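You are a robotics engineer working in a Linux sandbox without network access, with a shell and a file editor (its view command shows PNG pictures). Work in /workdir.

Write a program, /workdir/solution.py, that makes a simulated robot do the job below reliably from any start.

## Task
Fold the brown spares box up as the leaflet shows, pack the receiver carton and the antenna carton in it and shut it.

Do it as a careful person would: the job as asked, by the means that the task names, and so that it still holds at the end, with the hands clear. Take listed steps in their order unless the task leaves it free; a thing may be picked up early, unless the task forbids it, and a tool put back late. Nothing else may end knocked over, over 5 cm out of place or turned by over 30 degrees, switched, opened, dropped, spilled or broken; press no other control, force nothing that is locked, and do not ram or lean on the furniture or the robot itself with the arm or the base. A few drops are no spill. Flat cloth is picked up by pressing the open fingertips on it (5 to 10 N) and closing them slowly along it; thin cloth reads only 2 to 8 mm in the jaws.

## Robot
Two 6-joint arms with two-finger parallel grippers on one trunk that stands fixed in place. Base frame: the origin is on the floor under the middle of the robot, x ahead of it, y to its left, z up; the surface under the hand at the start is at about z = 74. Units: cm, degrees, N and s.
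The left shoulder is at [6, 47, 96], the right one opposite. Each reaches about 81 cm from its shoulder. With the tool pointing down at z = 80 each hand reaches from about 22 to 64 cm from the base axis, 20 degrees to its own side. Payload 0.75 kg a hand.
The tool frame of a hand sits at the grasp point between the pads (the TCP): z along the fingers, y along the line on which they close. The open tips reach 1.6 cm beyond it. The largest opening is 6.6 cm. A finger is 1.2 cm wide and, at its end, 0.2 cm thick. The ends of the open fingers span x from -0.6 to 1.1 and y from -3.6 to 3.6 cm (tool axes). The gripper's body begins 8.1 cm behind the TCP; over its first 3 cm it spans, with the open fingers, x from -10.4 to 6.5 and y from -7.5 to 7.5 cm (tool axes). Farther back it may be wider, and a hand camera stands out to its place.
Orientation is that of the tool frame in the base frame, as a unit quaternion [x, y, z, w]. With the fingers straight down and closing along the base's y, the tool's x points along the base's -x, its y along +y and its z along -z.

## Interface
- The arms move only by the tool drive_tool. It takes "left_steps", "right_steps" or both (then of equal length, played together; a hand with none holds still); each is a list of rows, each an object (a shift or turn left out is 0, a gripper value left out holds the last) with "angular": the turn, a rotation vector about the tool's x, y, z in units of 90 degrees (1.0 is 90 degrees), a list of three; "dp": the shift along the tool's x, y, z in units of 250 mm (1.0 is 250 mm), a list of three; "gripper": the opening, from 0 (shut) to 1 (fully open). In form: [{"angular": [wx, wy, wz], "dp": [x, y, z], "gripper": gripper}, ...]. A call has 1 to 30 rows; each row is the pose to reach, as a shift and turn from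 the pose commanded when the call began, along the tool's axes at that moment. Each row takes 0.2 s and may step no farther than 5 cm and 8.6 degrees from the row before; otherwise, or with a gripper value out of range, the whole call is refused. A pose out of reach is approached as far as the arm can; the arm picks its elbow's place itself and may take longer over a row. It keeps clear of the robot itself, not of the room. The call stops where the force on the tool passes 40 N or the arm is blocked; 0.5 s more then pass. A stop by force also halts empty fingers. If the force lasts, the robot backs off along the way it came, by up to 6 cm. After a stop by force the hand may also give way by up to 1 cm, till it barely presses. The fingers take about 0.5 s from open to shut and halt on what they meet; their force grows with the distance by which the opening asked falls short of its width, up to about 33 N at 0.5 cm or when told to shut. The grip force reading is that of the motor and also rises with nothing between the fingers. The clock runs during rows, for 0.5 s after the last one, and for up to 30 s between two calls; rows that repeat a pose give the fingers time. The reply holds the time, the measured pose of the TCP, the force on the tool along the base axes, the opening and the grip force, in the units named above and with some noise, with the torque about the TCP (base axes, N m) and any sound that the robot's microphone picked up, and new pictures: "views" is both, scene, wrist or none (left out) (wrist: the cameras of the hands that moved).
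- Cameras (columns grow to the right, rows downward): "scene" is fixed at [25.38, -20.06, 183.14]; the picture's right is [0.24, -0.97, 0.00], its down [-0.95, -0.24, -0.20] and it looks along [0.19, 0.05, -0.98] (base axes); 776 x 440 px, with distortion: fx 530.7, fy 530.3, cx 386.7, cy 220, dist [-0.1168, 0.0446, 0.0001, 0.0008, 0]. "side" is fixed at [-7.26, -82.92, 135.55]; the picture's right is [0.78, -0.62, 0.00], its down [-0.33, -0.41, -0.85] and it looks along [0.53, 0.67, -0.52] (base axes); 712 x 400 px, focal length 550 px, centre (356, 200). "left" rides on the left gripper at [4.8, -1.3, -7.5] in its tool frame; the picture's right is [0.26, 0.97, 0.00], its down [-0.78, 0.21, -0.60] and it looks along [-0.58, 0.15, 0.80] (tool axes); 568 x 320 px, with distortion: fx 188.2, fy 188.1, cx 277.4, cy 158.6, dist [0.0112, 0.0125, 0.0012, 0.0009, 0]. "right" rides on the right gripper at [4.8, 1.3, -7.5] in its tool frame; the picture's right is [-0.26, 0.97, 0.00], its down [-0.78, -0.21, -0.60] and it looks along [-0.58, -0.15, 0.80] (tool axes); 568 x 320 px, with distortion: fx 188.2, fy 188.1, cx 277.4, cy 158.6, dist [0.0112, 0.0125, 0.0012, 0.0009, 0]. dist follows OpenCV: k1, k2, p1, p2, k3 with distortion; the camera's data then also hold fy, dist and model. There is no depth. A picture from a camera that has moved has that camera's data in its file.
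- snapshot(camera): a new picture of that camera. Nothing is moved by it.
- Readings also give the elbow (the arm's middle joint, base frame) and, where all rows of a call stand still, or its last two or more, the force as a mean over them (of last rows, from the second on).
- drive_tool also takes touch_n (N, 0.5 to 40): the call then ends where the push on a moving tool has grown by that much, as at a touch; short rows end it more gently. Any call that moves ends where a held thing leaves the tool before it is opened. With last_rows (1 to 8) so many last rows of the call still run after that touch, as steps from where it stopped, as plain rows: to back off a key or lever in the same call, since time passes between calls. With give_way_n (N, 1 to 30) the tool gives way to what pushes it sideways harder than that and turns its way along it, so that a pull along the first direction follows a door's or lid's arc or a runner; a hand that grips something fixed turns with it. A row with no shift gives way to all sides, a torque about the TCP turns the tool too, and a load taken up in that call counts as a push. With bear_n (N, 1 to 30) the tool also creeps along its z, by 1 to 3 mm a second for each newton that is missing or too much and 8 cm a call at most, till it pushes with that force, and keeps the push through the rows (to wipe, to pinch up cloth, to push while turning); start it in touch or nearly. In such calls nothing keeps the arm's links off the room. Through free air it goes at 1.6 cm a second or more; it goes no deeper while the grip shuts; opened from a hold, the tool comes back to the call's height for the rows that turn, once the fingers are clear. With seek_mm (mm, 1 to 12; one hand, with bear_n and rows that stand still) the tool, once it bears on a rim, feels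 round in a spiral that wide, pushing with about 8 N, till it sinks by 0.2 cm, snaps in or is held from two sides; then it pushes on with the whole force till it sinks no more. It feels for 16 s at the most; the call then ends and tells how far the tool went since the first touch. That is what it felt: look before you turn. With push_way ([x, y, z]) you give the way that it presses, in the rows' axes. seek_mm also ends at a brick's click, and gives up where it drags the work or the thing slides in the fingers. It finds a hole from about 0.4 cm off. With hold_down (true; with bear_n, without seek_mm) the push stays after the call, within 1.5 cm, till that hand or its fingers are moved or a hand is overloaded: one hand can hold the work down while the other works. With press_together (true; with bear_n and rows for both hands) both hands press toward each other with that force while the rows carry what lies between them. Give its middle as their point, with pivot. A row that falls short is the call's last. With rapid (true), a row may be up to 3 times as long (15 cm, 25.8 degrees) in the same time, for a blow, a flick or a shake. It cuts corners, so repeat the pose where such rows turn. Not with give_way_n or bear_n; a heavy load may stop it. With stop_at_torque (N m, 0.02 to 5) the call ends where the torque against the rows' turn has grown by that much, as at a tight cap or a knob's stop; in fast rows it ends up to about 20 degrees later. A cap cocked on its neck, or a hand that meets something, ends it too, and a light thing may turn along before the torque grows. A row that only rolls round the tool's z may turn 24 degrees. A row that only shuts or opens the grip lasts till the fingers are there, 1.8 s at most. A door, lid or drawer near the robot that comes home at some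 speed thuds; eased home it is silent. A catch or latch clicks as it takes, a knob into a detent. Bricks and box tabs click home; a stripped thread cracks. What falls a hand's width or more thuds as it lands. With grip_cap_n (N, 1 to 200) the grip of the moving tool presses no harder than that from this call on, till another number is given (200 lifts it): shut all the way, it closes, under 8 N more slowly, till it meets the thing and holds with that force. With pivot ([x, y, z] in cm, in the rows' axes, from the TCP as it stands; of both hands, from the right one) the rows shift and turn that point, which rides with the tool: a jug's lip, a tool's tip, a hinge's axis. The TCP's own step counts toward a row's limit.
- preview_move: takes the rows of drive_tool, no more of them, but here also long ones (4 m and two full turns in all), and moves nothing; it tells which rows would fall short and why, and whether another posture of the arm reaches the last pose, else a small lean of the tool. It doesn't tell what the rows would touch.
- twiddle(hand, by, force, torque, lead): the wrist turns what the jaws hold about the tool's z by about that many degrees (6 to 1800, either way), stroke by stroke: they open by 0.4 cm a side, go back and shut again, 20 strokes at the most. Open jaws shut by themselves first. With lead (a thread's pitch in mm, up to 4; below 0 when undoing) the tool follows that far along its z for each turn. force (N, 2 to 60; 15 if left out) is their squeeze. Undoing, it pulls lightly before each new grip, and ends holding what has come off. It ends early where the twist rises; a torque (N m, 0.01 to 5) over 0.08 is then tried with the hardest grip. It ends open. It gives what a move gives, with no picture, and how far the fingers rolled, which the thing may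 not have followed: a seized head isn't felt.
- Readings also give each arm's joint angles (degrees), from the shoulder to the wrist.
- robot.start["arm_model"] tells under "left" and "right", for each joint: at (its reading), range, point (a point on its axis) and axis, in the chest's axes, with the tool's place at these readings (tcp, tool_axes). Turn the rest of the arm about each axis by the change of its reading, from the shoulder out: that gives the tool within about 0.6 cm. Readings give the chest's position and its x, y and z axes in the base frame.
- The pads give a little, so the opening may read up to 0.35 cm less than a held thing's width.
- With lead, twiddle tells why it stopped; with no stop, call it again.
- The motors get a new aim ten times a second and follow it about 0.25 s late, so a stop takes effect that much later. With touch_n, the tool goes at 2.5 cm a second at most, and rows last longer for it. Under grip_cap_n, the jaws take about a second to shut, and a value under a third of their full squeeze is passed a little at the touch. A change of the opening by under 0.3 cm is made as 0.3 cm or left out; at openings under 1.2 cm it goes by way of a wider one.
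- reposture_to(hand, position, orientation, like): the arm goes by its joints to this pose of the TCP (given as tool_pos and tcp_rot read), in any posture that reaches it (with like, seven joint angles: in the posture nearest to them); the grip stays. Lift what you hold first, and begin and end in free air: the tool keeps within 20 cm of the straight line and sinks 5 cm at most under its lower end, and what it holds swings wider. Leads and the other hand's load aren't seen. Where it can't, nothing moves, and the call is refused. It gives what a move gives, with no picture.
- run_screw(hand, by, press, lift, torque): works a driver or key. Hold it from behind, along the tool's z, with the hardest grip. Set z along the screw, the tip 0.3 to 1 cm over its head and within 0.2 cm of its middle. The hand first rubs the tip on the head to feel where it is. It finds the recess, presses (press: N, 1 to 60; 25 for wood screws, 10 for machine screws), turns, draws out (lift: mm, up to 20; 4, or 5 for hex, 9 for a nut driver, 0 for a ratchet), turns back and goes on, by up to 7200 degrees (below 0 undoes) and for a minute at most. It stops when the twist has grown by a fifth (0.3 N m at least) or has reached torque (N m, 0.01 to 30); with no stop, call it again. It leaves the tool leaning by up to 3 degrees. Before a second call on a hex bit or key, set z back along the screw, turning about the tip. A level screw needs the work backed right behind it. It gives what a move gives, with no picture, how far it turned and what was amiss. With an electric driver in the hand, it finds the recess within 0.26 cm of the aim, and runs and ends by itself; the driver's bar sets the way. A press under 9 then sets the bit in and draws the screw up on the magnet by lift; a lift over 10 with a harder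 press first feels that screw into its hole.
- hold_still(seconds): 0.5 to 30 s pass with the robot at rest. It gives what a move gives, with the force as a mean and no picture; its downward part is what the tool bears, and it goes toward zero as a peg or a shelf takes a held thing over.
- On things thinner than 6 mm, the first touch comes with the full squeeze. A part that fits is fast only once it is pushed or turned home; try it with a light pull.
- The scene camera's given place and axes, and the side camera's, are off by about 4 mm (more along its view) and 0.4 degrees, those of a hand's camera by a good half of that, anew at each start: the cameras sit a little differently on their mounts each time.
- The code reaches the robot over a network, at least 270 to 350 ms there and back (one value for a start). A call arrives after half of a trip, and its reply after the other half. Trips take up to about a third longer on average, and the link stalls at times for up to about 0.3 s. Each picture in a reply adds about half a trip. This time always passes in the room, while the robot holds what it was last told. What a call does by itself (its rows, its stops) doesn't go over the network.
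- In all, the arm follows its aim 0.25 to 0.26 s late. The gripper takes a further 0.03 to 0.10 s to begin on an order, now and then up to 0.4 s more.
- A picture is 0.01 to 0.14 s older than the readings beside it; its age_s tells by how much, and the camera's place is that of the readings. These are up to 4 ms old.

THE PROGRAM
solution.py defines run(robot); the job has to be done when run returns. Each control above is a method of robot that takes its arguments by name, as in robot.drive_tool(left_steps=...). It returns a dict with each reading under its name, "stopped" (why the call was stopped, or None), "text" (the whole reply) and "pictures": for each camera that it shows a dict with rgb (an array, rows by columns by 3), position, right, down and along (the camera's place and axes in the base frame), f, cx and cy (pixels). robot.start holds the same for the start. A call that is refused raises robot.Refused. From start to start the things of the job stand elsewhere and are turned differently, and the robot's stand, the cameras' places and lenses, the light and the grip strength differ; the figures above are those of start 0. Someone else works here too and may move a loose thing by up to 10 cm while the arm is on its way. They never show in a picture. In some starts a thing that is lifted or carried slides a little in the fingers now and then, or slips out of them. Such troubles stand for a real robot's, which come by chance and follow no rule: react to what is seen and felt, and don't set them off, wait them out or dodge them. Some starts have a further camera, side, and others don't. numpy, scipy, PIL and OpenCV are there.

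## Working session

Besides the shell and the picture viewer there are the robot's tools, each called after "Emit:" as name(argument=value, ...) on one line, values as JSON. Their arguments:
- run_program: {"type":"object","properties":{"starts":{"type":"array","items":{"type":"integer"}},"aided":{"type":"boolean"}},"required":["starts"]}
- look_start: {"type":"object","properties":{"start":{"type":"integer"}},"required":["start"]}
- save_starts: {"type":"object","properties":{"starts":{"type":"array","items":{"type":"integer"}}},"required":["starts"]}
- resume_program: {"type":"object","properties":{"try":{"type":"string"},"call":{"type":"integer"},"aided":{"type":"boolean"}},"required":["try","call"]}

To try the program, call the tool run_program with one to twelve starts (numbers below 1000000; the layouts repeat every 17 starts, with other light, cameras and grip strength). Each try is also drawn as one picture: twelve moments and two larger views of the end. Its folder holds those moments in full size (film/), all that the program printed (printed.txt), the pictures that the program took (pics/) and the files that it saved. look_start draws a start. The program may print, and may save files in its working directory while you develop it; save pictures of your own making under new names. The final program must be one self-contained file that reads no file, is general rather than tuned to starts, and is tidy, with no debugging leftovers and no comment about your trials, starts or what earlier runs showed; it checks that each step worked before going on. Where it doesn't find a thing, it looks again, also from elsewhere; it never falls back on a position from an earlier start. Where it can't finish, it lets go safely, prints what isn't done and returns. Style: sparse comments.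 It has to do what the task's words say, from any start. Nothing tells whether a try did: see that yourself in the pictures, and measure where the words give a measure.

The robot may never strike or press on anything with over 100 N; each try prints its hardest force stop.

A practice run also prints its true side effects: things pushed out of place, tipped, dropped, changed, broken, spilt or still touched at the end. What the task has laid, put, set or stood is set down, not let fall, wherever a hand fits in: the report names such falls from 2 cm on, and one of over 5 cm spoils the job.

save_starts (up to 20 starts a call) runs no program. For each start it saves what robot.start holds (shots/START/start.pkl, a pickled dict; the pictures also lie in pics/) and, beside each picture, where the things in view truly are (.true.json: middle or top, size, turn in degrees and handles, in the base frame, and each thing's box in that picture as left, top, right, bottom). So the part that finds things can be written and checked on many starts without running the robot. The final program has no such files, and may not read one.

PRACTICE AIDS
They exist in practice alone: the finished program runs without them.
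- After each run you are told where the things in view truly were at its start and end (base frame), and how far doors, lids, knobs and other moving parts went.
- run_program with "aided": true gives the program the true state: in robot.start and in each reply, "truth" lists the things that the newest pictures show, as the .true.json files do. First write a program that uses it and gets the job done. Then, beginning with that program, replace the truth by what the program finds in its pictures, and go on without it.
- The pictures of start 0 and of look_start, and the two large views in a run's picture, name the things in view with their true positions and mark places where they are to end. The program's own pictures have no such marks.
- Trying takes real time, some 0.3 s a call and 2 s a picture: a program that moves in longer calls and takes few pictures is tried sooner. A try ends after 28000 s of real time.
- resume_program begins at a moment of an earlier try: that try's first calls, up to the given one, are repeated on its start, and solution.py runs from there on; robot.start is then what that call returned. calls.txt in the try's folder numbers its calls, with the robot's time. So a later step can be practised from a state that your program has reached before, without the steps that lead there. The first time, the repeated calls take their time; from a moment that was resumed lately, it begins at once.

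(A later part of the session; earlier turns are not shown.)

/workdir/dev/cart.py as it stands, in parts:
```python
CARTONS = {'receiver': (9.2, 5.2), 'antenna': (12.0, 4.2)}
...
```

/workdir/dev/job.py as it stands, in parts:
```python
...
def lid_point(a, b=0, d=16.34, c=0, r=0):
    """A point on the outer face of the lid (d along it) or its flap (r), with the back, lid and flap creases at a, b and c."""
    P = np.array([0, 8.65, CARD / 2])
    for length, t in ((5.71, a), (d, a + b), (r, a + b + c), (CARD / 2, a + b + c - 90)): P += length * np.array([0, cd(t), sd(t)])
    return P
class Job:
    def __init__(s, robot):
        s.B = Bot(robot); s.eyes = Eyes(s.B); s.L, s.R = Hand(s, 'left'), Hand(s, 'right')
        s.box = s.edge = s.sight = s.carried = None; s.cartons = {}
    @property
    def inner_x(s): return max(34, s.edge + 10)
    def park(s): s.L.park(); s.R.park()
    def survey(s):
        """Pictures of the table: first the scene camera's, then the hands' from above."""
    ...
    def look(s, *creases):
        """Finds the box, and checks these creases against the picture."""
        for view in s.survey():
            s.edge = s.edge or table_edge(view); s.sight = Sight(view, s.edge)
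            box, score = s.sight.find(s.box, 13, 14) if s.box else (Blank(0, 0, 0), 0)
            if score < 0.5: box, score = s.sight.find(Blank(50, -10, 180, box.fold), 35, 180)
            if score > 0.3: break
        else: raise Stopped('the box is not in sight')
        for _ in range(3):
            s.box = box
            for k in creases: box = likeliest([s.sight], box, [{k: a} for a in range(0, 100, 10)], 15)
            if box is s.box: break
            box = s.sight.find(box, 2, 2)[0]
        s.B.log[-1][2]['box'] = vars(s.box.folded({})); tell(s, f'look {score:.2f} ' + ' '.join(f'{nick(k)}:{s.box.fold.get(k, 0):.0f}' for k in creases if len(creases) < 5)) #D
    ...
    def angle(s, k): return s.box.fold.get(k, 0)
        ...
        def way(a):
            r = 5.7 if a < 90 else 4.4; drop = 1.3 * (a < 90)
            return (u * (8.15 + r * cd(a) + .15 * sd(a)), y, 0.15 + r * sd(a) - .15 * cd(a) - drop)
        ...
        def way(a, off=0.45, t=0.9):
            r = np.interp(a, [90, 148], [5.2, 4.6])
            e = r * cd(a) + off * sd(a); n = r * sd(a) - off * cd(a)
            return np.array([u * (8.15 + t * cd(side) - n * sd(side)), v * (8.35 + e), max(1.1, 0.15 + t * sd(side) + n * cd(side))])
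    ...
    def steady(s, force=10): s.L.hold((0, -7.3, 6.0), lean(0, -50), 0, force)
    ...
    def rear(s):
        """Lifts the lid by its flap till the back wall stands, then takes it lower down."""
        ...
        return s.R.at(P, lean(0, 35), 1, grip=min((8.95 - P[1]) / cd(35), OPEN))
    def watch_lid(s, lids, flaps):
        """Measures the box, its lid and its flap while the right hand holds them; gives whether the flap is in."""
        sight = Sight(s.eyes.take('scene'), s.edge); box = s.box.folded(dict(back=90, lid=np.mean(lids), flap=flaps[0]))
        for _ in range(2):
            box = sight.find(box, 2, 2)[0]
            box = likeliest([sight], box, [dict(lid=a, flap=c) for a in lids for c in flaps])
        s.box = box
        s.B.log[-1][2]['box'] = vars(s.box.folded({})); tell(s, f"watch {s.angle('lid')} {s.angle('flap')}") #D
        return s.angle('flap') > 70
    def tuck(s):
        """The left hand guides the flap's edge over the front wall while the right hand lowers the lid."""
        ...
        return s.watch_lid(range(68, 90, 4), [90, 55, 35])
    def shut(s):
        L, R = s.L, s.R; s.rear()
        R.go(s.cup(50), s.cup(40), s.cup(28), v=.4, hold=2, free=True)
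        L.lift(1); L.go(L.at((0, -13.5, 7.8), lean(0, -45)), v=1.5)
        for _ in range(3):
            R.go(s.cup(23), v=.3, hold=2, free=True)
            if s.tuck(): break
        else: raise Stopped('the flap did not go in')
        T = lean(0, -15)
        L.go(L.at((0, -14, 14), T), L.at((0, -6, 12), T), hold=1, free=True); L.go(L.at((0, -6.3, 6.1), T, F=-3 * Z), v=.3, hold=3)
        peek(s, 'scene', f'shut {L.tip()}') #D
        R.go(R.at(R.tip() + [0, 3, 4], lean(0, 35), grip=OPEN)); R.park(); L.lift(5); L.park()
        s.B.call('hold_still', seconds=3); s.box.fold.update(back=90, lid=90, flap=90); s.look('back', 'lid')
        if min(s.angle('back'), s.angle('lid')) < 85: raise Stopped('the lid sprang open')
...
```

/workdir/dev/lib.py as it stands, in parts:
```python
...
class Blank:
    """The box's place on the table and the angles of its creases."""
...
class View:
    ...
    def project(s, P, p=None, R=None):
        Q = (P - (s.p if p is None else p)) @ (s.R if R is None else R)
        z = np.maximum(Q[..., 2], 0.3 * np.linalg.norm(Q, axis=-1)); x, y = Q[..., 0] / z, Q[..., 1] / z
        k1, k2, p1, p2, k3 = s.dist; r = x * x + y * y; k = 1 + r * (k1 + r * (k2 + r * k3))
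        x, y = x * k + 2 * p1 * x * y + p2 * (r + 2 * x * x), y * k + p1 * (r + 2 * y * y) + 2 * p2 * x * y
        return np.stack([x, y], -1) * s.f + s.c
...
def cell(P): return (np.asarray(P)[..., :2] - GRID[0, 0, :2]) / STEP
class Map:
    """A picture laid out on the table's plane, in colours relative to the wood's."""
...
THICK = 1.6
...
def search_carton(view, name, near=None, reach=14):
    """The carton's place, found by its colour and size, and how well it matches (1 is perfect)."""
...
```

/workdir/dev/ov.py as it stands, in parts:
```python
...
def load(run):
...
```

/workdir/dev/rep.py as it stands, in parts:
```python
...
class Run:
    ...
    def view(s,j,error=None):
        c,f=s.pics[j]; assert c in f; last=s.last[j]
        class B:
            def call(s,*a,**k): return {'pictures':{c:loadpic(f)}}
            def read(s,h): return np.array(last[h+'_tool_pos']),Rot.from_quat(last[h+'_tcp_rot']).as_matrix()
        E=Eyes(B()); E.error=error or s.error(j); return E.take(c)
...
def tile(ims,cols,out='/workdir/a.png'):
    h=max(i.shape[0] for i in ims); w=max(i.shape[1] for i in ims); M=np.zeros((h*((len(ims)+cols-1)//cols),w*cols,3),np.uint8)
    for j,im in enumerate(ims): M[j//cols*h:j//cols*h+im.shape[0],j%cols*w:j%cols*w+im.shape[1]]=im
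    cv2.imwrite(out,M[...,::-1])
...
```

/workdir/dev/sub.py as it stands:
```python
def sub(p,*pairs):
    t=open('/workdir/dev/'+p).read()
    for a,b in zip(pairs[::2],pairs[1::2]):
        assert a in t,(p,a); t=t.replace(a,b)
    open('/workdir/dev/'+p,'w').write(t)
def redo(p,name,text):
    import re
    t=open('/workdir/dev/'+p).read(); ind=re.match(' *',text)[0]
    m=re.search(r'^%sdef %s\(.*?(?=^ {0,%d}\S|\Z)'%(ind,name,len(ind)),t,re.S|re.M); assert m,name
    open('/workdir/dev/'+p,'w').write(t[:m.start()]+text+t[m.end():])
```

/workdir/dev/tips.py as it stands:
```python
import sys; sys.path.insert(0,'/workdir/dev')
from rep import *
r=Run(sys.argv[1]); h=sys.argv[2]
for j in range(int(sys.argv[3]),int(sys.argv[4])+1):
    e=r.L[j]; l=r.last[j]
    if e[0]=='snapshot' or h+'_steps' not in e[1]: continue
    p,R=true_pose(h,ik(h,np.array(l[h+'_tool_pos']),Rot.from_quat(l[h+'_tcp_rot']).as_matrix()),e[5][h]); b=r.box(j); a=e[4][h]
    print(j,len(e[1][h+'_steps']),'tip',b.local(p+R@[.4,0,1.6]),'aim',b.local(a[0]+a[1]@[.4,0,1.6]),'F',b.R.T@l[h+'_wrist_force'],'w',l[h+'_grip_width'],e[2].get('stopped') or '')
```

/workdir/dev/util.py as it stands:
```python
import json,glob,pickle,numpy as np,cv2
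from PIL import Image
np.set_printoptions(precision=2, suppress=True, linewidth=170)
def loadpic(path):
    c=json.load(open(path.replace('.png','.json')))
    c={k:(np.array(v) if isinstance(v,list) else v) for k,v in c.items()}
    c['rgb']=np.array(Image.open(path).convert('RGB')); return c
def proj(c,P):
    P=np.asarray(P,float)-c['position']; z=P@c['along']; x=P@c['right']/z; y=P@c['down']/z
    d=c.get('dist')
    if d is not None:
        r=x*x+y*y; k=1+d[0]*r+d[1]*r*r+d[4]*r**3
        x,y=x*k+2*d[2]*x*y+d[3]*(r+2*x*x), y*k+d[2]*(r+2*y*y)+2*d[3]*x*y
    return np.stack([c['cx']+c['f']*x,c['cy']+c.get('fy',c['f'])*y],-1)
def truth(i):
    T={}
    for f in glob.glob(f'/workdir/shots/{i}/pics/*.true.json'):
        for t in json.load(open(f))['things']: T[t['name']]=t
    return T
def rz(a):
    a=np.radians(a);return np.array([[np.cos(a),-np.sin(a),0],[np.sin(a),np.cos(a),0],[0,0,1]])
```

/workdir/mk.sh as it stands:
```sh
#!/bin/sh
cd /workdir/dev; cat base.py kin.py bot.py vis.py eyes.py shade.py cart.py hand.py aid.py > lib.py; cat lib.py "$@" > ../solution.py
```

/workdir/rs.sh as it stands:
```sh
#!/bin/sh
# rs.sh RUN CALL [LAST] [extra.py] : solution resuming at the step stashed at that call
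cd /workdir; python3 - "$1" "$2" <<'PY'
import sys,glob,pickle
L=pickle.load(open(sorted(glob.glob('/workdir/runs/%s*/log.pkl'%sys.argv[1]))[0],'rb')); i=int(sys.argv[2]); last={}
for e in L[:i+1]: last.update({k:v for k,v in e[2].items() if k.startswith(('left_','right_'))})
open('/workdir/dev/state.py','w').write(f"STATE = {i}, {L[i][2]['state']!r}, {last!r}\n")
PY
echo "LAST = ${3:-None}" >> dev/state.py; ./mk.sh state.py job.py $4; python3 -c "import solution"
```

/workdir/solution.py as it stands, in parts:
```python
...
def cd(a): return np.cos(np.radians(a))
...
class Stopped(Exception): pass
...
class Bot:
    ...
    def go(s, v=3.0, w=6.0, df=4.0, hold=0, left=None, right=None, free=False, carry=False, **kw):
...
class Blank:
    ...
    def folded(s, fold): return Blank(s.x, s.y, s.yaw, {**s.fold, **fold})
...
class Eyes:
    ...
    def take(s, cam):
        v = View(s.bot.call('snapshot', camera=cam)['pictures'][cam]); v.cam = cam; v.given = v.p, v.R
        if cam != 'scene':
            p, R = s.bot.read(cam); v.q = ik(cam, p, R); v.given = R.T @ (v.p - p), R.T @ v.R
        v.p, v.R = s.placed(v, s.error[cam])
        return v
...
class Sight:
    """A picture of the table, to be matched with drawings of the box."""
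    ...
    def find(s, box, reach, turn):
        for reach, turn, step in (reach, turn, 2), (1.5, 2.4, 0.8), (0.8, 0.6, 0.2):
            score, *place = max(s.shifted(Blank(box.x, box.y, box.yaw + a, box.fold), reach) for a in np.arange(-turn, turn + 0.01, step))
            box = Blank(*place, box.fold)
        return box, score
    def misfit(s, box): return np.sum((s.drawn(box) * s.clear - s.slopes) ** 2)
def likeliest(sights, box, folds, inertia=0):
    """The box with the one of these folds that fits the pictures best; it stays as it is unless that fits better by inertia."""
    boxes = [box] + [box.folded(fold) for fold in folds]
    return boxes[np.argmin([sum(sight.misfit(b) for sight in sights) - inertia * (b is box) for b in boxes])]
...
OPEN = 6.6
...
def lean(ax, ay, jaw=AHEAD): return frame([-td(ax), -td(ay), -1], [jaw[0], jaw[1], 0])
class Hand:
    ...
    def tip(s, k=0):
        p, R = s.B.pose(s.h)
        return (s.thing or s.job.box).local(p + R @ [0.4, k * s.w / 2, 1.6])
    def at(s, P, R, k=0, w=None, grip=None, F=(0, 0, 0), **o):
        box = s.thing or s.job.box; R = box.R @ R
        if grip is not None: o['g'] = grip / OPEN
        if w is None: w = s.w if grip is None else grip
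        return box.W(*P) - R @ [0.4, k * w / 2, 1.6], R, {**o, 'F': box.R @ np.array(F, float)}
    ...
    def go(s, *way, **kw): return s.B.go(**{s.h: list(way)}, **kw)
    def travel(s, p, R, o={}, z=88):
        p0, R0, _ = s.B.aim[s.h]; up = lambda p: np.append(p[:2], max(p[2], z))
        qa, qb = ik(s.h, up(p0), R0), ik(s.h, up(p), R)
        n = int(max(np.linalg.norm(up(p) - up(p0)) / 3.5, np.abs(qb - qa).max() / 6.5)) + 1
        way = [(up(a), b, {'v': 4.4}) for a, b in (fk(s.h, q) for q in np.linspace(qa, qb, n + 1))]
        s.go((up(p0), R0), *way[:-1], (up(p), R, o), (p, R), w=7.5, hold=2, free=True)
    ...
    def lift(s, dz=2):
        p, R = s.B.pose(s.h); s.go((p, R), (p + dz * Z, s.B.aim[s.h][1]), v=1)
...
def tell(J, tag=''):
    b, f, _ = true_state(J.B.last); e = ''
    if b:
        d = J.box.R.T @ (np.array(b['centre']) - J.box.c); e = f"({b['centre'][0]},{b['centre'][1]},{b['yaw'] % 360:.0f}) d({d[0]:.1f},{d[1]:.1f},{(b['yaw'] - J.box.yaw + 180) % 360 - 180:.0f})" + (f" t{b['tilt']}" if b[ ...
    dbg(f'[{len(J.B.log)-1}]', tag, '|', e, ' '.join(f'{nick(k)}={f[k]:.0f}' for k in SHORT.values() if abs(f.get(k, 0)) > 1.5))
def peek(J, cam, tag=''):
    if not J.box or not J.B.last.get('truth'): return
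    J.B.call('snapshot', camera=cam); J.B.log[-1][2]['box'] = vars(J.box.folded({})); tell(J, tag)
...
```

```bash
cd /workdir; python3 dev/rep.py 057 3 672 684 689; ls runs | tail -15; ls runs/044*/ runs/044*/pics | head -40; grep -n "def rear" -A32 dev/st.py | cut -c1-240
```

```text
045_start0
045_start13
046_start0
046_start13
047_start13
048_start13
049_start13
050_start13
051_start0
052_start0
053_start0
054_start0
055_start0
056_start0
057_start0
runs/044_start10/:
calls.txt
film
film.png
log.pkl
pics
printed.txt
solution.py

runs/044_start10/pics:
611_scene.json
611_scene.png
613_scene.json
613_scene.png
617_scene.json
617_scene.png
619_left.json
619_left.png
621_scene.json
621_scene.png
623_scene.json
623_scene.png
625_scene.json
625_scene.png
627_scene.json
627_scene.png
631_scene.json
631_scene.png
635_scene.json
635_scene.png
638_scene.json
638_scene.png
640_scene.json
640_scene.png
157:    def rear(s):
158-        H = s.R; k = 1; way = s.cover; ori = lambda t: lean(0, np.interp(t, (70, 125), (50, 25)), (0, -1)); R = ori(0)
159-        H.travel(*H.at((0, 36, 7), R, k, grip=0)); H.go(H.at((0, 35, 1.5), R, k), v=1.5, hold=2, free=True)
160-        H.go(*[H.at(way(a, 2, c=62, r=2), R, k) for a in (0, 8, 16, 24, 32)], v=1.2, hold=1, free=True); peek(s, 'scene', 'lift')
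161-        H.go(*[H.at(way(min(t, 90), max(t - 90, 5), c=62, r=2), ori(t), k) for t in range(40, 129, 8)], v=2, hold=2, free=True); peek(s, 'scene', 'up')
162-        H.go(*[H.at(way(a, b, c=56, r=2), ori(a + b), k) for a, b in ((85, 33), (78, 29), (70, 25), (62, 22), (54, 19), (46, 16), (38, 14), (30, 12))], v=2.5, hold=1, free=True); peek(s, 'scene', 'rest')
163-        R = lean(0, 55, (0, -1)); H.go(H.at(way(25, 10, 16), R, k), H.at(way(28, 12, 12), R, k), v=2, hold=1, free=True)
164-        H.go(*[H.at(way(a, 18, 12), R, k) for a in range(40, 91, 10)], v=2, hold=1, free=True); peek(s, 'scene', 'up')
165-        H.go(H.at(way(90, 28, 10), lean(0, 45, (0, -1)), k), H.at(way(90, 32, 5.2), lean(0, 35, (0, -1)), k), v=1.5, hold=1, free=True); peek(s, 'scene', 'bent')
166-        stash(s)
167-    def cup(s, phi, d=5.2):
168-        P = s.cover(89, 91 - phi, d)
169-        return s.R.at(P, lean(0, 35, (0, -1)), 1, grip=min((8.95 - P[1]) / cd(35), OPEN))
170-    def tuck(s):
171-        L, R = s.L, s.R; jaw = (0, -1)
172-        R.go(s.cup(50), s.cup(40), s.cup(28), v=.4, hold=2, free=True); peek(s, 'scene', 'cup')
173-        if true_state(s.B.last)[1].get('lid', 90) < 55: raise Stopped('lid')
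174-        L.lift(1); L.go(L.at((0, -13.5, 7.8), lean(0, -45, jaw)), v=1.5)
175-        R.go(s.cup(23), v=.3, hold=2, free=True); peek(s, 'scene', 'cup')
176-        T = lean(0, -26, jaw); L.go(L.at((0, -13, 7.8), T), hold=2, free=True); peek(s, 'left', 'horn')
177-        L.go(L.at((0, -9.5, 7.2), T), v=.6, hold=1); peek(s, 'scene', 'horn')
178-        L.go(L.at((0, -7.4, 6.6), T, F=2 * Y), v=.5, hold=2); peek(s, 'scene', f'horn {L.tip()}')
179-        if true_state(s.B.last)[1].get('flap', 100) < 95: raise Stopped('flap')
180-        R.go(s.cup(16), v=.2, hold=2); peek(s, 'scene', 'in')
181-        s.B.go(left=[L.at((0, -8.2, 6.6), T, n=5)], right=[s.cup(11)], v=.2, hold=2); peek(s, 'scene', 'in')
182-        L.go(L.at((0, -10, 7), T), L.at((0, -10, 14), lean(0, -15, jaw)), v=1.5)
183-        L.go(L.at((0, -6, 11), lean(0, -15, jaw)), hold=1, free=True); L.go(L.at((0, -6.3, 5.9), lean(0, -15, jaw), F=-3 * Z), v=.3, hold=3); peek(s, 'scene', f'shut {L.tip()}')
184-        R.go(R.at(R.tip() + [0, 3, 4], lean(0, 35, jaw), grip=OPEN)); R.park(); peek(s, 'scene', 'shut'); stash(s)
185-        L.lift(5); L.park(); peek(s, 'scene', 'free'); s.B.call('hold_still', seconds=20); peek(s, 'scene', 'free')
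186-def table_edge(M):
187-    bare = np.mean((M.warm & (M.lum > -0.4))[:, 80:-80], 1)
188-    return GRID[np.argmax(bare > 0.35), 0, 0]
```

View /workdir/a.png

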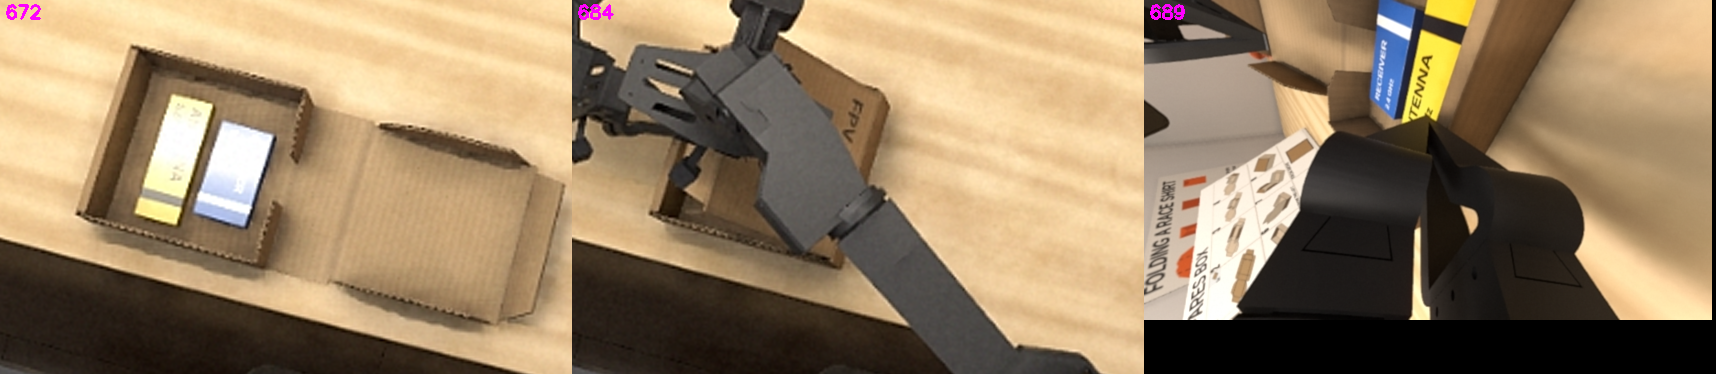

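```bash
cd /workdir; cat runs/044_start10/printed.txt | cut -c1-220; cat runs/043_start10/printed.txt | cut -c1-220
```

```text
[534] cup | 40.6 5.5 175.0  top=85 fro=90 inn=95 lid=56 bac=90 fla=55 EFb=91 ENb=91 WF=90 WN=88 SF=89 SN=89
[538] cup | 40.7 5.8 175.0  bac=90 fla=55 lid=67 top=85 EFb=91 ENb=91 fro=90 inn=95 WF=90 WN=88 SF=89 SN=89
[540] horn | 40.7 5.8 175.0  bac=90 fla=55 top=85 lid=68 EFb=91 ENb=91 fro=90 inn=95 WF=90 WN=88 SF=89 SN=89
[542] horn | 40.8 5.8 175.0  fla=69 top=85 bac=90 fro=90 inn=95 lid=67 EFb=91 ENb=91 WF=90 WN=88 SF=89 SN=89
[544] horn [-0.05 -7.72  6.49] | 40.8 5.9 175.0  top=85 fla=104 inn=95 bac=90 fro=90 lid=65 EFb=91 ENb=91 WF=90 WN=88 SF=89 SN=89
[546] in | 40.9 6.1 175.0  top=85 fla=108 bac=90 inn=95 fro=90 lid=66 EFb=90 ENb=91 WF=90 WN=88 SF=89 SN=89
[548] in | 40.9 6.1 175.0  fla=94 top=85 bac=88 inn=95 fro=90 EFb=90 ENb=91 lid=79 WF=90 WN=88 SF=89 SN=89
[552] shut [ 0.33 -6.2   5.65] | 40.9 6.1 175.0  top=85 bac=88 fla=86 inn=95 fro=90 EFb=90 ENb=90 lid=94 WN=88 SN=90 WF=90 SF=90
[556] shut | 40.9 6.1 175.0  top=85 inn=94 fla=85 fro=90 lid=94 WN=88 SN=90 WF=89 SF=90 bac=88 ENb=90 EFb=90
[559] free | 40.8 6.1 175.0  top=85 fro=90 inn=94 fla=85 SN=90 WN=88 lid=94
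[561] free | 40.8 6.1 175.0  top=85 fro=90 inn=94 fla=85 SN=90 WN=88 lid=94
[522] lift | 40.6 5.6 175.0  fla=58 top=84 fro=90 inn=95 lid=2 SF=89 WF=90 WN=88 SN=89 EFb=90 ENb=91 bac=32
[525] up | 40.6 5.5 175.0  top=84 fla=66 fro=90 inn=95 lid=39 WF=90 WN=88 SF=89 SN=89 bac=90 EFb=90 ENb=91
[527] rest | 40.6 5.5 175.0  top=84 fla=56 fro=90 inn=95 lid=16 SF=89 WN=88 WF=90 SN=89 EFb=90 ENb=91 bac=30
[530] up | 40.6 5.5 175.0  top=84 fro=90 lid=28 inn=95 fla=56 WF=90 WN=88 SF=89 SN=89 bac=84 EFb=90 ENb=91
[532] bent | 40.6 5.5 175.0  top=84 lid=34 fro=90 inn=95 WF=90 bac=89 WN=88 EFb=90 ENb=91 fla=55 SF=89 SN=89
[534] cup | 40.6 5.5 175.0  top=85 fro=90 inn=95 lid=56 bac=90 fla=55 EFb=91 ENb=91 WF=90 WN=88 SF=89 SN=89
[538] cup | 40.7 5.8 175.0  bac=90 fla=55 top=85 lid=67 EFb=91 ENb=92 fro=90 inn=95 WF=90 WN=88 SF=89 SN=89
[540] horn | 40.7 5.8 175.0  fla=55 bac=90 top=85 lid=67 EFb=91 ENb=92 fro=90 inn=95 WF=90 WN=88 SF=89 SN=89
[542] horn | 41.0 5.7 174.0  fla=71 top=85 bac=86 fro=90 inn=95 lid=74 EFb=89 ENb=89 WF=90 WN=88 SF=89 SN=89
[544] horn [-1.48 -9.89  6.84] | 41.9 5.2 174.0 t8 top=85 fla=69 fro=90 bac=87 lid=82 EFb=89 ENb=89 WF=89 WN=88 SF=89 SN=89
[546] in | 42.0 5.2 174.0 t7 top=85 fla=68 fro=90 bac=87 lid=82 EFb=89 ENb=89 WF=89 WN=88 SF=89 SN=89
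[548] in | 41.4 5.0 175.0  fla=57 top=85 bac=87 fro=90 EFb=89 ENb=89 lid=85 WF=89 WN=88 SF=89 SN=89
[552] shut [ 0.22 -6.24  6.16] | 41.2 5.3 175.0  top=85 fla=-25 bac=88 fro=90 EFb=90 ENb=90 lid=91 WF=89 WN=88 SF=89 SN=89
[556] shut | 41.2 5.3 175.0  top=85 fla=-31 fro=90 lid=92 WN=88 SN=89 WF=89 SF=89 bac=88 ENb=89 EFb=90
[559] free | 41.1 5.6 175.0  fla=-2 top=85 fro=90 inn=94 WN=88 SN=89 lid=59
[561] free | 41.1 5.6 175.0  fla=-2 top=85 fro=90 inn=94 WN=88 SN=89 lid=59
```

```bash
cd /workdir; cat > /tmp/p.py <<'EOF'
import sys; sys.path.insert(0,'/workdir/dev')
from sub import *
redo('job.py','rear','''    def rear(s):
        """Lifts the lid by its flap till the back wall stands, and lets it down to where it now rests."""
        H = s.R; R = lean(0, 50); way = lambda t: H.at(lid_point(min(t, 90), max(t - 90, 3), c=62, r=2), R, 1)
        H.travel(*H.at((0, 36, 7), R, 1, grip=0)); H.go(H.at((0, 35, 1.5), R, 1), v=1.5, hold=2, free=True)
        H.go(*map(way, range(0, 33, 8)), v=1.2, hold=1, free=True)
        H.go(*map(way, range(40, 105, 8)), v=2, hold=2, free=True)
        peek(s, 'scene', 'up') #D
        H.go(*map(way, range(96, 19, -8)), v=2, hold=1, free=True)
        peek(s, 'scene', 'rest') #D
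    def take_lid(s):
        """Raises the lid from behind, and cups its crease: one fingertip on the lid, the other behind the back wall."""
        H = s.R; way = lambda a, b, d, tilt=55, **more: H.at(lid_point(a, b, d), lean(0, tilt), 1, **more)
        if s.angle('back') + s.angle('lid') < 35: s.rear()
        else: H.travel(*way(22, 0, 19, grip=0))
        H.go(way(16, 0, 18), way(16, 0, 13), v=2, hold=1, free=True)
        H.go(*[way(a, a / 6, 12.5) for a in range(20, 91, 10)], v=2, hold=1, free=True)
        peek(s, 'scene', 'up') #D
        H.go(way(90, 28, 10, 45), way(90, 32, 5.2, 35), v=1.5, hold=1, free=True)
        peek(s, 'scene', 'bent') #D
        H.go(s.cup(50), s.cup(40), s.cup(28), v=.4, hold=2, free=True)
''')
redo('job.py','watch_lid','''    def watch_lid(s, lids, flaps):
        """Measures the box, its lid and its flap while the right hand holds them."""
        sight = Sight(s.eyes.take('scene'), s.edge); box = s.box.folded(dict(back=90, lid=np.mean(lids), flap=flaps[0]))
        if likeliest([sight], box, [dict(back=a, lid=b) for a in (10, 30, 50) for b in (5, 20, 40)], 30) is not box: raise Stopped('the lid slipped off the finger')
        for _ in range(2):
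            box = sight.find(box, 2, 2)[0]
            box = likeliest([sight], box, [dict(lid=a, flap=c) for a in lids for c in flaps])
        s.box = box
        s.B.log[-1][2]['box'] = vars(s.box.folded({})); tell(s, f"watch {s.angle('lid')} {s.angle('flap')}") #D
''')
redo('job.py','tuck','''    def tuck(s):
        """One left finger leads the flap's edge over the front wall and into the tray, while the right hand lowers the lid."""
        L, R = s.L, s.R; horn = lambda y, z, **more: L.at((0, y, z), lean(0, -27), -1, grip=3.2, **more)
        R.go(s.cup(24), v=.3, hold=2, free=True)
        L.go(horn(-15, 8.6), hold=2, free=True)
        s.watch_lid(range(58, 76, 3), [55])
        s.B.go(left=[horn(-12, 8.6)], right=[s.cup(24)], v=1, hold=2, free=True)
        L.go(horn(-10.9, 8.5), horn(-9.9, 7.6), horn(-8.9, 6.9), horn(-7.4, 6.6, F=2 * Y), v=.5, hold=2)
        peek(s, 'scene', f'horn {L.tip(-1)}') #D
        s.B.go(left=[horn(-7.3, 5.2, F=Y, n=7)], right=[s.cup(13, n=7)], hold=2)
        peek(s, 'scene', f'in {L.tip(-1)}') #D
        R.go(s.cup(7), v=.2, hold=2)
        peek(s, 'scene', f'in {L.tip(-1)}') #D
        L.go(horn(-8.1, 6.4), horn(-9.5, 7.2), v=.4); L.go(horn(-17, 8.6), v=2)
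        s.watch_lid(range(68, 90, 4), [90, 55, 35])
        return s.angle('flap') > 70
''')
redo('job.py','shut','''    def shut(s):
        L, R = s.L, s.R; s.box.fold['flap'] = 57
        s.steady(); s.take_lid()
        L.lift(1); L.go(L.at((0, -13.5, 7.8), lean(0, -45)), v=1.5)
        if not any(s.tuck() for _ in range(3)): raise Stopped('the flap did not go in')
        T = lean(0, -15)
        L.go(L.at((0, -14, 14), T, grip=0), L.at((0, -6, 11), T), hold=1, free=True); L.go(L.at((0, -6.3, 6.0), T, F=-2 * Z), v=.3, hold=3)
        peek(s, 'scene', f'shut {L.tip()}') #D
        R.go(R.at(R.tip() + [0, 3, 4], lean(0, 35), grip=OPEN)); R.park(); L.lift(5); L.park()
        s.B.call('hold_still', seconds=3); s.box.fold.update(back=90, lid=90, flap=90); s.look('back', 'lid')
        if min(s.angle('back'), s.angle('lid')) < 85: raise Stopped('the lid sprang open')
''')
sub('job.py','def cup(s, phi, d=5.2):\n        P = lid_point(89, 91 - phi, d)\n        return s.R.at(P, lean(0, 35), 1, grip=min((8.95 - P[1]) / cd(35), OPEN))',
 'def cup(s, phi, **more):\n        P = lid_point(89, 91 - phi, 5.2)\n        return s.R.at(P, lean(0, 35), 1, grip=min((8.95 - P[1]) / cd(35), OPEN), **more)',
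 "box = likeliest([s.sight], box, [{k: a} for a in range(0, 100, 10)], 15)","box = likeliest([s.sight], box, guesses(k), 15)",
 "class Job:","""def guesses(crease):
    pairs = [dict(back=a, lid=b) for a in range(0, 91, 15) for b in range(0, 91, 15)]
    return [{crease: a} for a in range(0, 91, 10)] + pairs * (crease == 'lid')
class Job:""")
EOF
python3 /tmp/p.py; ./rs.sh 057 672
cat > /tmp/t.py <<'EOF'
import sys; sys.path.insert(0,'/workdir/dev'); sys.path.insert(0,'/workdir')
from rep import *
import solution as S, time
r=Run('057')
b0=r.box(672); print(b0.fold)
for j in (695,705,733,714):
    v=r.view(j); sg=Sight(v,28)
    box=b0.folded(dict(back=90,lid=66,flap=55)) if j!=714 else b0.folded(dict(back=90,lid=90,flap=90))
    m=sg.misfit(box)
    print(j,[round(sg.misfit(box.folded(dict(back=a,lid=b)))-m) for a in (10,30,50) for b in (5,20,40)])
    t=time.time(); print(likeliest([sg],box,S.guesses('lid'),15).fold['back'],time.time()-t)
EOF
python3 /tmp/t.py
```

```text
{('side', -1): 89, ('side', 1): 89, 'inner': 92, ('ear', 1, 1): 89, ('ear', -1, 1): 89, ('ear', 1, -1): 90, ('ear', -1, -1): 90, 'front': 90, 'top': 88, 'flap': 55, ('wing', -1): 91, ('wing', 1): 91}
695 [-409, -518, -334, -341, -182, -318, -216, -280, -260]
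0 0.39066624641418457
705 [-467, -550, -391, -396, -240, -339, -263, -319, -258]
0 0.3822929859161377
733 [-442, -491, -328, -330, -189, -320, -234, -290, -251]
15 0.38296937942504883
714 [-585, -488, -305, -302, -140, -190, -101, -218, 66]
15 0.3757438659667969
```

Emit:
resume_program(try="runs/057_start0", call=672, aided=true)

```text
start 0: the program ran to its end; ended at 1602 s after 43 calls; force stops 0; side effects: none; picture: runs/058_start0/film.png
truly, at the start (base frame, cm): brown spares box middle [45.5, -20.2, 74.1], turned -155.0 degrees; receiver carton middle [38.3, 13.6, 74.8], turned 153.0 degrees; brown spares box inside top [45.6, -20.3, 74.3], turned -155.0 degrees; antenna carton middle [53.7, 14.5, 74.8], turned 139.0 degrees; brown spares box right side middle [35.5, -24.8, 74.1], turned to -0.0 degrees (shut 90.0, open 0.0); brown spares box right front ear middle [30.7, -14.6, 74.1], turned to -0.0 degrees (shut 90.0, open 0.0); brown spares box right back ear middle [40.3, -35.0, 74.1], turned to 0.0 degrees (shut 90.0, open 0.0); brown spares box front wall middle [40.6, -9.7, 74.1], turned to -0.0 degrees (shut 90.0, open 0.0); brown spares box wall top middle [39.2, -6.8, 74.1], turned to -0.0 degrees (shut 90.0, open 0.0); brown spares box back wall middle [50.4, -30.6, 74.1], turned to -0.0 degrees (shut 90.0, open 0.0); brown spares box inner wall middle [37.9, -4.0, 74.1], turned to -0.0 degrees (shut 90.0, open 0.0); brown spares box left side middle [55.5, -15.5, 74.1], turned to -0.0 degrees (shut 90.0, open 0.0); brown spares box left front ear middle [50.7, -5.3, 74.1], turned to -0.0 degrees (shut 90.0, open 0.0); brown spares box left back ear middle [60.2, -25.7, 74.1], turned to 0.0 degrees (shut 90.0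, open 0.0); brown spares box right lid wing middle [46.2, -45.1, 74.1], turned to 0.0 degrees (shut 90.0, open 0.0); brown spares box lid middle [55.0, -40.6, 74.1], turned to 0.0 degrees (shut 90.0, open 0.0)
truly, at the end (base frame, cm): brown spares box middle [40.7, 8.9, 74.1], turned 179.0 degrees; receiver carton middle [40.2, 5.6, 75.1], turned 178.0 degrees; brown spares box inside top [40.7, 8.7, 74.3], turned 179.0 degrees; antenna carton middle [40.2, 11.6, 75.1], turned 179.0 degrees; brown spares box wall top middle [40.8, 17.2, 79.9], turned to 89.8 degrees (shut 90.0, open 0.0); brown spares box right front ear middle [35.6, 17.3, 77.0], turned to 89.6 degrees (shut 90.0, open 0.0); brown spares box front wall middle [40.9, 17.6, 77.0], turned to 89.5 degrees (shut 90.0, open 0.0); brown spares box inner wall middle [40.8, 16.8, 77.0], turned to 89.5 degrees (shut 90.0, open 0.0); brown spares box lid flap middle [40.8, 16.4, 77.1], turned to 86.5 degrees (shut 90.0, open 0.0); brown spares box left front ear middle [46.1, 17.1, 77.0], turned to 89.6 degrees (shut 90.0, open 0.0); brown spares box right side middle [32.5, 9.0, 77.0], turned to 89.4 degrees (shut 90.0, open 0.0); brown spares box right lid wing middle [32.9, 8.6, 77.5], turned to 88.3 degrees (shut 90.0, open 0.0); grey cell spacer middle [59.0, 33.5, 75.0], turned -90.0 degrees; brown spares box lid middle [40.7, 8.2, 79.7], turned to 93.3 degrees (shut 90.0, open 0.0); cell holder middle [61.0, 52.0, 79.4], turned -90.0 degrees
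truly, parts that move: brown spares box right side turns from 90 (shut) to 0 (open) degrees: -0 at the start, -0 to 92 on the way, 89.4 at the end; brown spares box right front ear turns from 90 (shut) to 0 (open) degrees: -0 at the start, -0 to 90.9 on the way, 89.6 at the end; brown spares box right back ear turns from 90 (shut) to 0 (open) degrees: 0 at the start, 0 to 166.9 on the way, 89.5 at the end; brown spares box front wall turns from 90 (shut) to 0 (open) degrees: -0 at the start, -0 to 90.5 on the way, 89.5 at the end; brown spares box wall top turns from 90 (shut) to 0 (open) degrees: -0 at the start, -0 to 97.8 on the way, 89.8 at the end; brown spares box back wall turns from 90 (shut) to 0 (open) degrees: -0 at the start, -0 to 90.4 on the way, 87.8 at the end; brown spares box inner wall turns from 90 (shut) to 0 (open) degrees: -0 at the start, -0 to 107.5 on the way, 89.5 at the end; brown spares box left side turns from 90 (shut) to 0 (open) degrees: -0 at the start, -0 to 91.2 on the way, 89.4 at the end
```

```bash
cd /workdir; cut -c1-220 runs/058_start0/dbg.txt; cat runs/058_start0/printed.txt; python3 dev/tips.py 058 right 672 715;  python3 dev/tips.py 058 left 690 715
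```

```text
== [672] shut the lid
  [674] confirm 0.84 0.84
[683] up | (40.3,8.2,179) d(0.1,-0.2,0) SN=89 SF=89 ENf=91 EFf=91 fro=90 top=90 inn=90 bac=89 lid=14 WN=88 WF=91 fla=68
[685] rest | (40.3,8.2,179) d(0.1,-0.2,0) SN=89 SF=89 ENf=91 EFf=91 EFb=88 fro=90 top=90 inn=90 lid=4 WN=88 WF=91 fla=57
[688] up | (40.3,8.2,179) d(0.1,-0.2,0) SN=89 SF=89 ENf=91 EFf=91 fro=90 top=90 inn=90 bac=90 lid=13 WN=88 WF=91 fla=57
[690] bent | (40.3,8.2,179) d(0.1,-0.2,0) SF=89 ENf=91 ENb=90 EFf=91 EFb=90 fro=90 top=90 inn=90 bac=90 lid=29 WN=88 WF=91
[696] watch 64 55 | (40.4,8.5,179) d(0.4,-0.0,1) ENf=90 ENb=90 EFf=90 EFb=90 fro=90 top=90 inn=90 bac=90 lid=63 WN=88 WF=91 fla=48
[699] horn [-0.16 -7.6   6.43] | (40.6,8.6,179) d(0.2,-0.1,1) ENf=90 ENb=90 EFf=90 EFb=90 fro=90 top=90 inn=90 bac=90 lid=67 WN=88 WF=91 fla=102
[701] in [-0.22 -7.29  5.18] | (40.6,8.6,179) d(0.2,-0.1,1) ENf=90 ENb=90 EFf=90 EFb=90 fro=90 top=90 inn=90 bac=90 lid=72 WN=88 WF=91 fla=107
[703] in [-0.21 -7.28  5.14] | (40.7,8.8,179) d(0.1,-0.3,1) ENf=90 ENb=90 EFf=90 EFb=90 fro=90 top=90 inn=90 bac=90 lid=73 WN=88 WF=91 fla=109
[706] watch 80 90 | (40.7,8.8,179) d(0.3,-0.1,-0) SN=89 SF=89 ENb=90 EFb=90 fro=90 top=90 inn=90 bac=90 lid=78 WN=88 WF=91 fla=97
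[709] shut [ 0.26 -6.13  5.88] | (40.7,8.9,179) d(0.3,-0.2,-0) ENf=90 ENb=90 EFf=90 EFb=90 fro=90 top=90 inn=90 bac=88 lid=93 WN=88 WF=91 fla=87
[715] look 0.96 bac:90 lid:90 | (40.7,8.9,179) d(0.2,-0.3,0) SN=89 ENf=90 EFf=90 fro=90 top=90 inn=90 lid=93 WN=88 fla=86
692 4 tip [-0.44 -7.1   6.36] aim [-0.26 -6.99  6.7 ] F [-2.26 -2.04 -6.5 ] w 0.0 
693 5 tip [  0.   -13.23   7.7 ] aim [ -0.  -13.5   7.8] F [-5.63  1.8  -3.7 ] w 0.0 
695 5 tip [ -0.19 -16.37   7.86] aim [  0.   -16.43   7.87] F [ 0.01 -0.4  -3.9 ] w 3.2 
697 5 tip [ -0.02 -13.53   7.91] aim [  0.   -13.43   7.87] F [ 5.3  -2.72  2.3 ] w 3.2 
698 15 tip [-0.16 -9.01  5.72] aim [ 0.   -8.83  5.87] F [ 5.12 -6.23  0.3 ] w 3.16 
700 9 tip [-0.22 -8.7   4.46] aim [ 0.   -8.73  4.47] F [ 2.02 -3.43  2.3 ] w 3.17 
704 9 tip [  0.23 -10.69   6.25] aim [  0.   -10.93   6.47] F [-5.93  3.5  -3.5 ] w 3.2 
705 4 tip [  0.3  -18.12   7.88] aim [  0.   -18.43   7.87] F [-4.95  1.43 -3.3 ] w 3.2 
707 7 tip [ 0.04 -5.86 10.94] aim [-0. -6. 11.] F [ 5.47 -5.32  1.3 ] w 0.0 
708 20 tip [ 0.26 -6.13  5.88] aim [ 0.  -6.3  6. ] F [-0.62  1.29  2.4 ] w 0.0 
712 6 tip [ 0.27 -6.37 10.48] aim [ 0.29 -6.22 10.76] F [-0.98 -1.21 -4.2 ] w 0.0 
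713 16 tip [ 14.01 -33.14  26.47] aim [ 13.85 -33.06  26.4 ] F [-4.83  1.93  1.4 ] w 0.0 Traceback (most recent call last):
  File "/workdir/dev/tips.py", line 7, in <module>
    p,R=true_pose(h,ik(h,np.array(l[h+'_tool_pos']),Rot.from_quat(l[h+'_tcp_rot']).as_matrix()),e[5][h]); b=r.box(j); a=e[4][h]
                                                                                                            ~~~~~^^^
  File "/workdir/dev/rep.py", line 25, in box
    k=max(i for i in range(j+1) if 'box' in s.L[i][2]); return Blank(**s.L[k][2]['box'])
ValueError: max() iterable argument is empty
```

View /workdir/runs/058_start0/film.png

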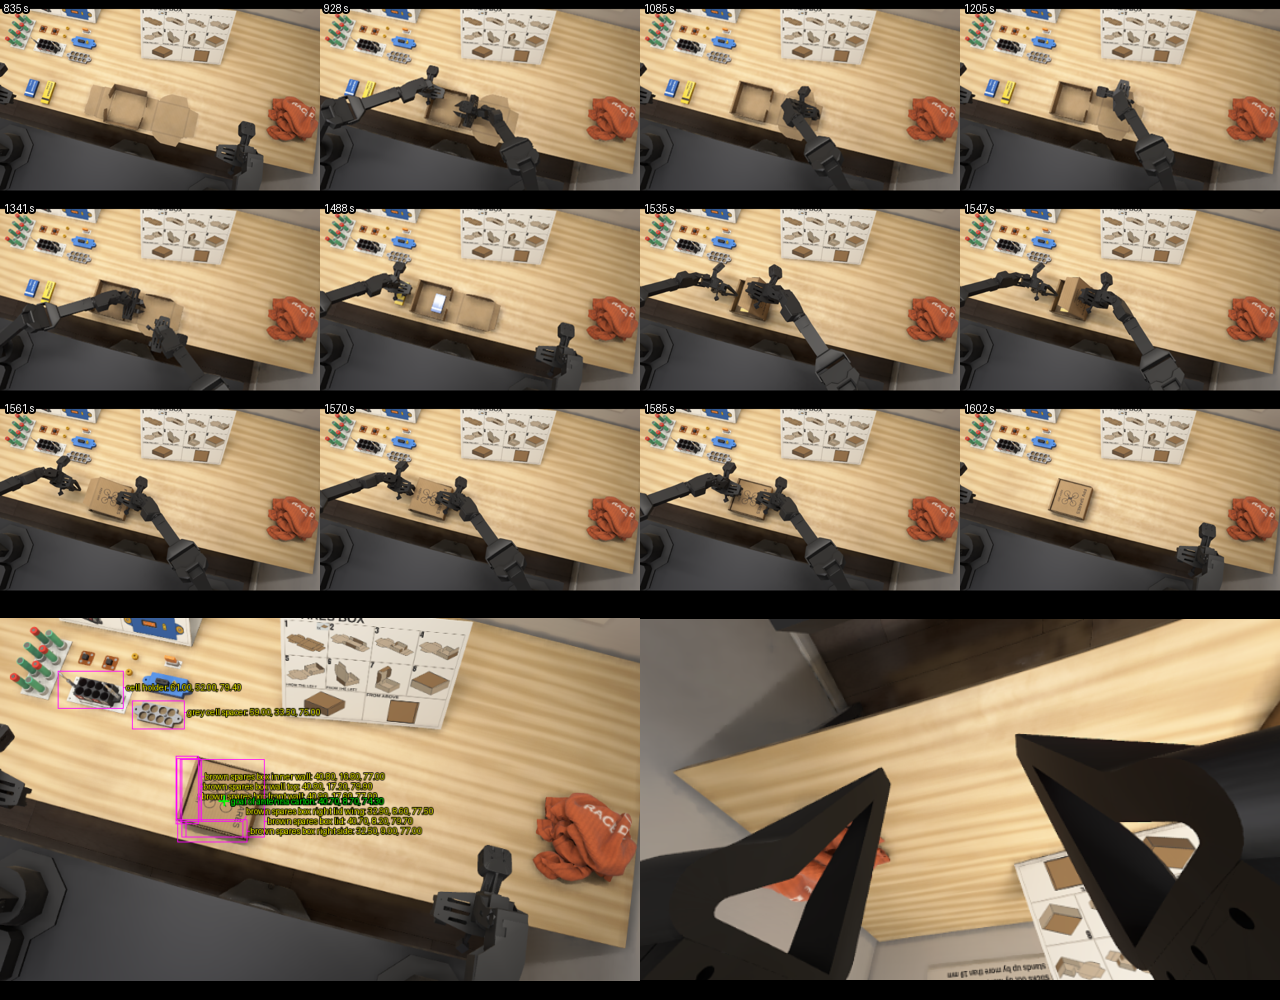

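```bash
cd /workdir
cp dev/job.py dev/job_058.py
cat > /tmp/t.py <<'EOF'
import sys; sys.path.insert(0,'/workdir/dev'); sys.path.insert(0,'/workdir')
from rep import *
r=Run('057'); ims=[]
for j in (651,655):
    v=r.view(j); M=Map(v,THICK/2)
    glare = np.clip((-M.red - 0.02) / 0.04, 0, 0.8) * (M.lum > -0.15) * (M.yellow > -0.32)
    tint = np.maximum(glare, np.clip((M.yellow - M.red - 0.06) / 0.1, 0, 1) * (M.red < 0.06) * (M.lum > -1))
    i,k=cell([37,43]).astype(int); sl=np.s_[i-40:i+40,k-40:k+40]
    ims+=[v.rgb.astype(np.uint8),cv2.resize(np.uint8(np.dstack([tint*255,M.warm*120,M.seen*60])[sl]),None,fx=4,fy=4,interpolation=0)]
    print(search_carton(v,'antenna',Blank(37,43,0))[1], [np.round([a[i+d,k] for a in (M.lum,M.red,M.yellow)],2) for d in (-16,-8,0,8,16)], np.round([a[i,k-20] for a in (M.lum,M.red,M.yellow)],2))
tile(ims,2)
EOF
python3 /tmp/t.py
```

```text
0.35126302 [array([-1.59,  0.03, -0.24], dtype=float32), array([-0.09, -0.03,  0.31], dtype=float32), array([-0.13,  0.05,  0.68], dtype=float32), array([-0.28,  0.07,  0.89], dtype=float32), array([-0.09,  0.06,  0.83], dtype=float32)] [-0.21  0.05 -0.03]
0.4817093 [array([-1.43, -0.  , -0.24], dtype=float32), array([-0.1 , -0.03,  0.35], dtype=float32), array([-0.13,  0.05,  0.73], dtype=float32), array([-0.26,  0.06,  0.9 ], dtype=float32), array([-0.09,  0.06,  0.87], dtype=float32)] [-1.29  0.1   0.17]
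```

View /workdir/a.png

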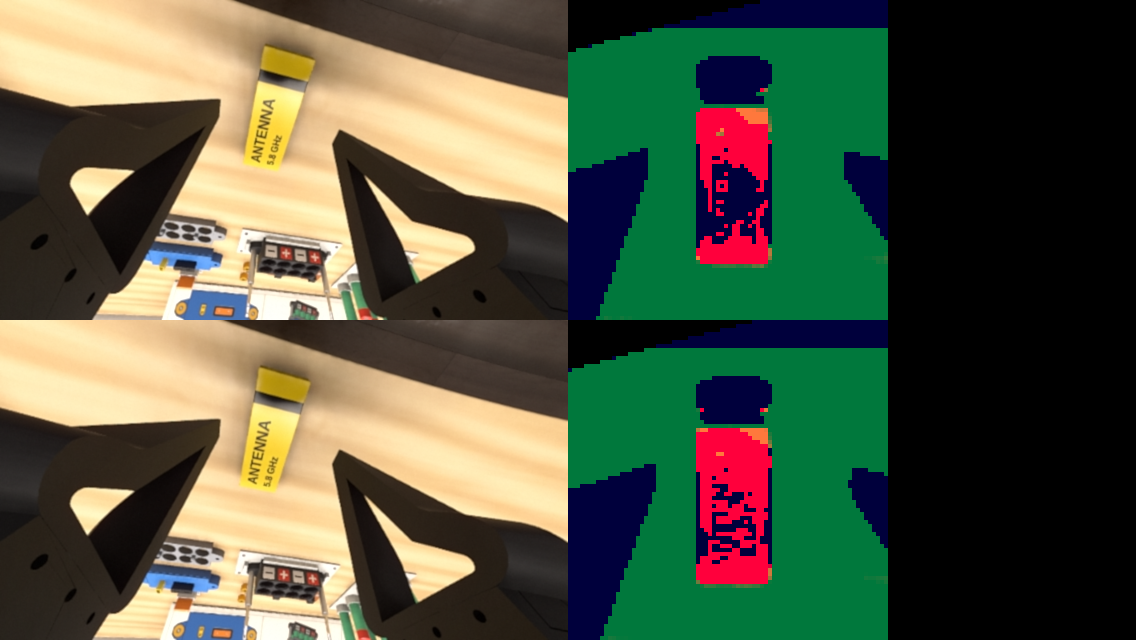

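```bash
cd /workdir; cat > /tmp/p.py <<'EOF'
import sys; sys.path.insert(0,'/workdir/dev')
from sub import *
sub('cart.py',"* (M.red < 0.06) * (M.lum > -1))","* (M.red < np.maximum(0.06, 0.2 * M.yellow)) * (M.lum + M.yellow > -1))")
EOF
python3 /tmp/p.py; ./mk.sh job.py
cat > /tmp/t.py <<'EOF'
import sys,json; sys.path.insert(0,'/workdir/dev'); sys.path.insert(0,'/workdir')
from rep import *
from util import *
r=Run('057')
for j in (651,655):
    c,sc=search_carton(r.view(j),'antenna',Blank(37,43,0)); print(j,c.x,c.y,c.yaw,sc)
for n in range(17):
    f=glob.glob(f'/workdir/shots/{n}/pics/*scene.png')[0]; T=json.load(open(f.replace('.png','.true.json')))
    T=T if isinstance(T,list) else T.get('things',T)
    T={t['name']:t for t in T}; v=View(loadpic(f)); out=[]
    for name in CARTONS:
        c,sc=search_carton(v,name); t=T.get(name+' carton')
        out.append((round(float(sc),2), t and round(float(np.linalg.norm(c.c[:2]-t['centre'][:2])),1)))
    print(n,out)
EOF
python3 /tmp/t.py
```

```text
651 37.0 43.25 0 0.73992497
655 37.0 43.25 0 0.7482034
0 [(0.85, 0.1), (0.72, 0.3)]
1 [(0.79, 1.1), (0.42, 22.3)]
2 [(0.51, 38.9), (0.44, 44.2)]
3 [(0.82, 0.8), (0.4, 24.2)]
4 [(0.81, 0.9), (0.83, 0.9)]
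5 [(0.61, 0.7), (0.77, 0.5)]
6 [(0.66, 0.6), (0.65, 0.4)]
7 [(0.84, 0.7), (0.68, 1.0)]
8 [(0.67, 0.3), (0.79, 0.6)]
9 [(0.65, 31.1), (0.81, 0.1)]
10 [(0.81, 0.6), (0.71, 0.9)]
11 [(0.63, 35.0), (0.6, 0.3)]
12 [(0.85, 0.5), (0.77, 0.6)]
13 [(0.87, 1.6), (0.74, 1.9)]
14 [(0.86, 0.7), (0.6, 21.9)]
15 [(0.81, 1.7), (0.46, 2.5)]
16 [(0.85, 0.5), (0.73, 0.6)]
```

```bash
cd /workdir; cat > /tmp/t.py <<'EOF'
import sys,json; sys.path.insert(0,'/workdir/dev'); sys.path.insert(0,'/workdir')
from rep import *
from util import *
ims=[]
for n in (9,11,14,5):
    f=glob.glob(f'/workdir/shots/{n}/pics/*scene.png')[0]; T=json.load(open(f.replace('.png','.true.json')))
    T=T if isinstance(T,list) else T.get('things',T)
    T={t['name']:t for t in T}; v=View(loadpic(f)); im=v.rgb.astype(np.uint8).copy()
    for name in CARTONS:
        c,sc=search_carton(v,name); t=T.get(name+' carton'); print(n,name,c.x,c.y,c.yaw,sc,t and t['centre'])
        cv2.circle(im,tuple(np.int32(v.project(c.c))),25,(255,0,255),1)
    ims.append(im)
tile(ims,2)
EOF
python3 /tmp/t.py
```

```text
9 receiver 57.25 36.0 90 0.6505962 [33.4, 16.0, 74.8]
9 antenna 39.5 7.5 3 0.8135097 [39.6, 7.6, 74.8]
11 receiver 57.75 42.5 90 0.6308123 [33.0, 17.8, 74.8]
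11 antenna 43.0 19.0 63 0.60427845 [43.0, 18.7, 74.8]
14 receiver 29.0 17.25 60 0.86189723 [28.8, 16.6, 74.8]
14 antenna 28.0 33.5 90 0.59863216 [42.6, 17.2, 74.8]
5 receiver 38.75 12.25 6 0.61169994 [38.9, 11.6, 74.8]
5 antenna 53.5 12.5 27 0.7737171 [53.1, 12.2, 74.8]
```

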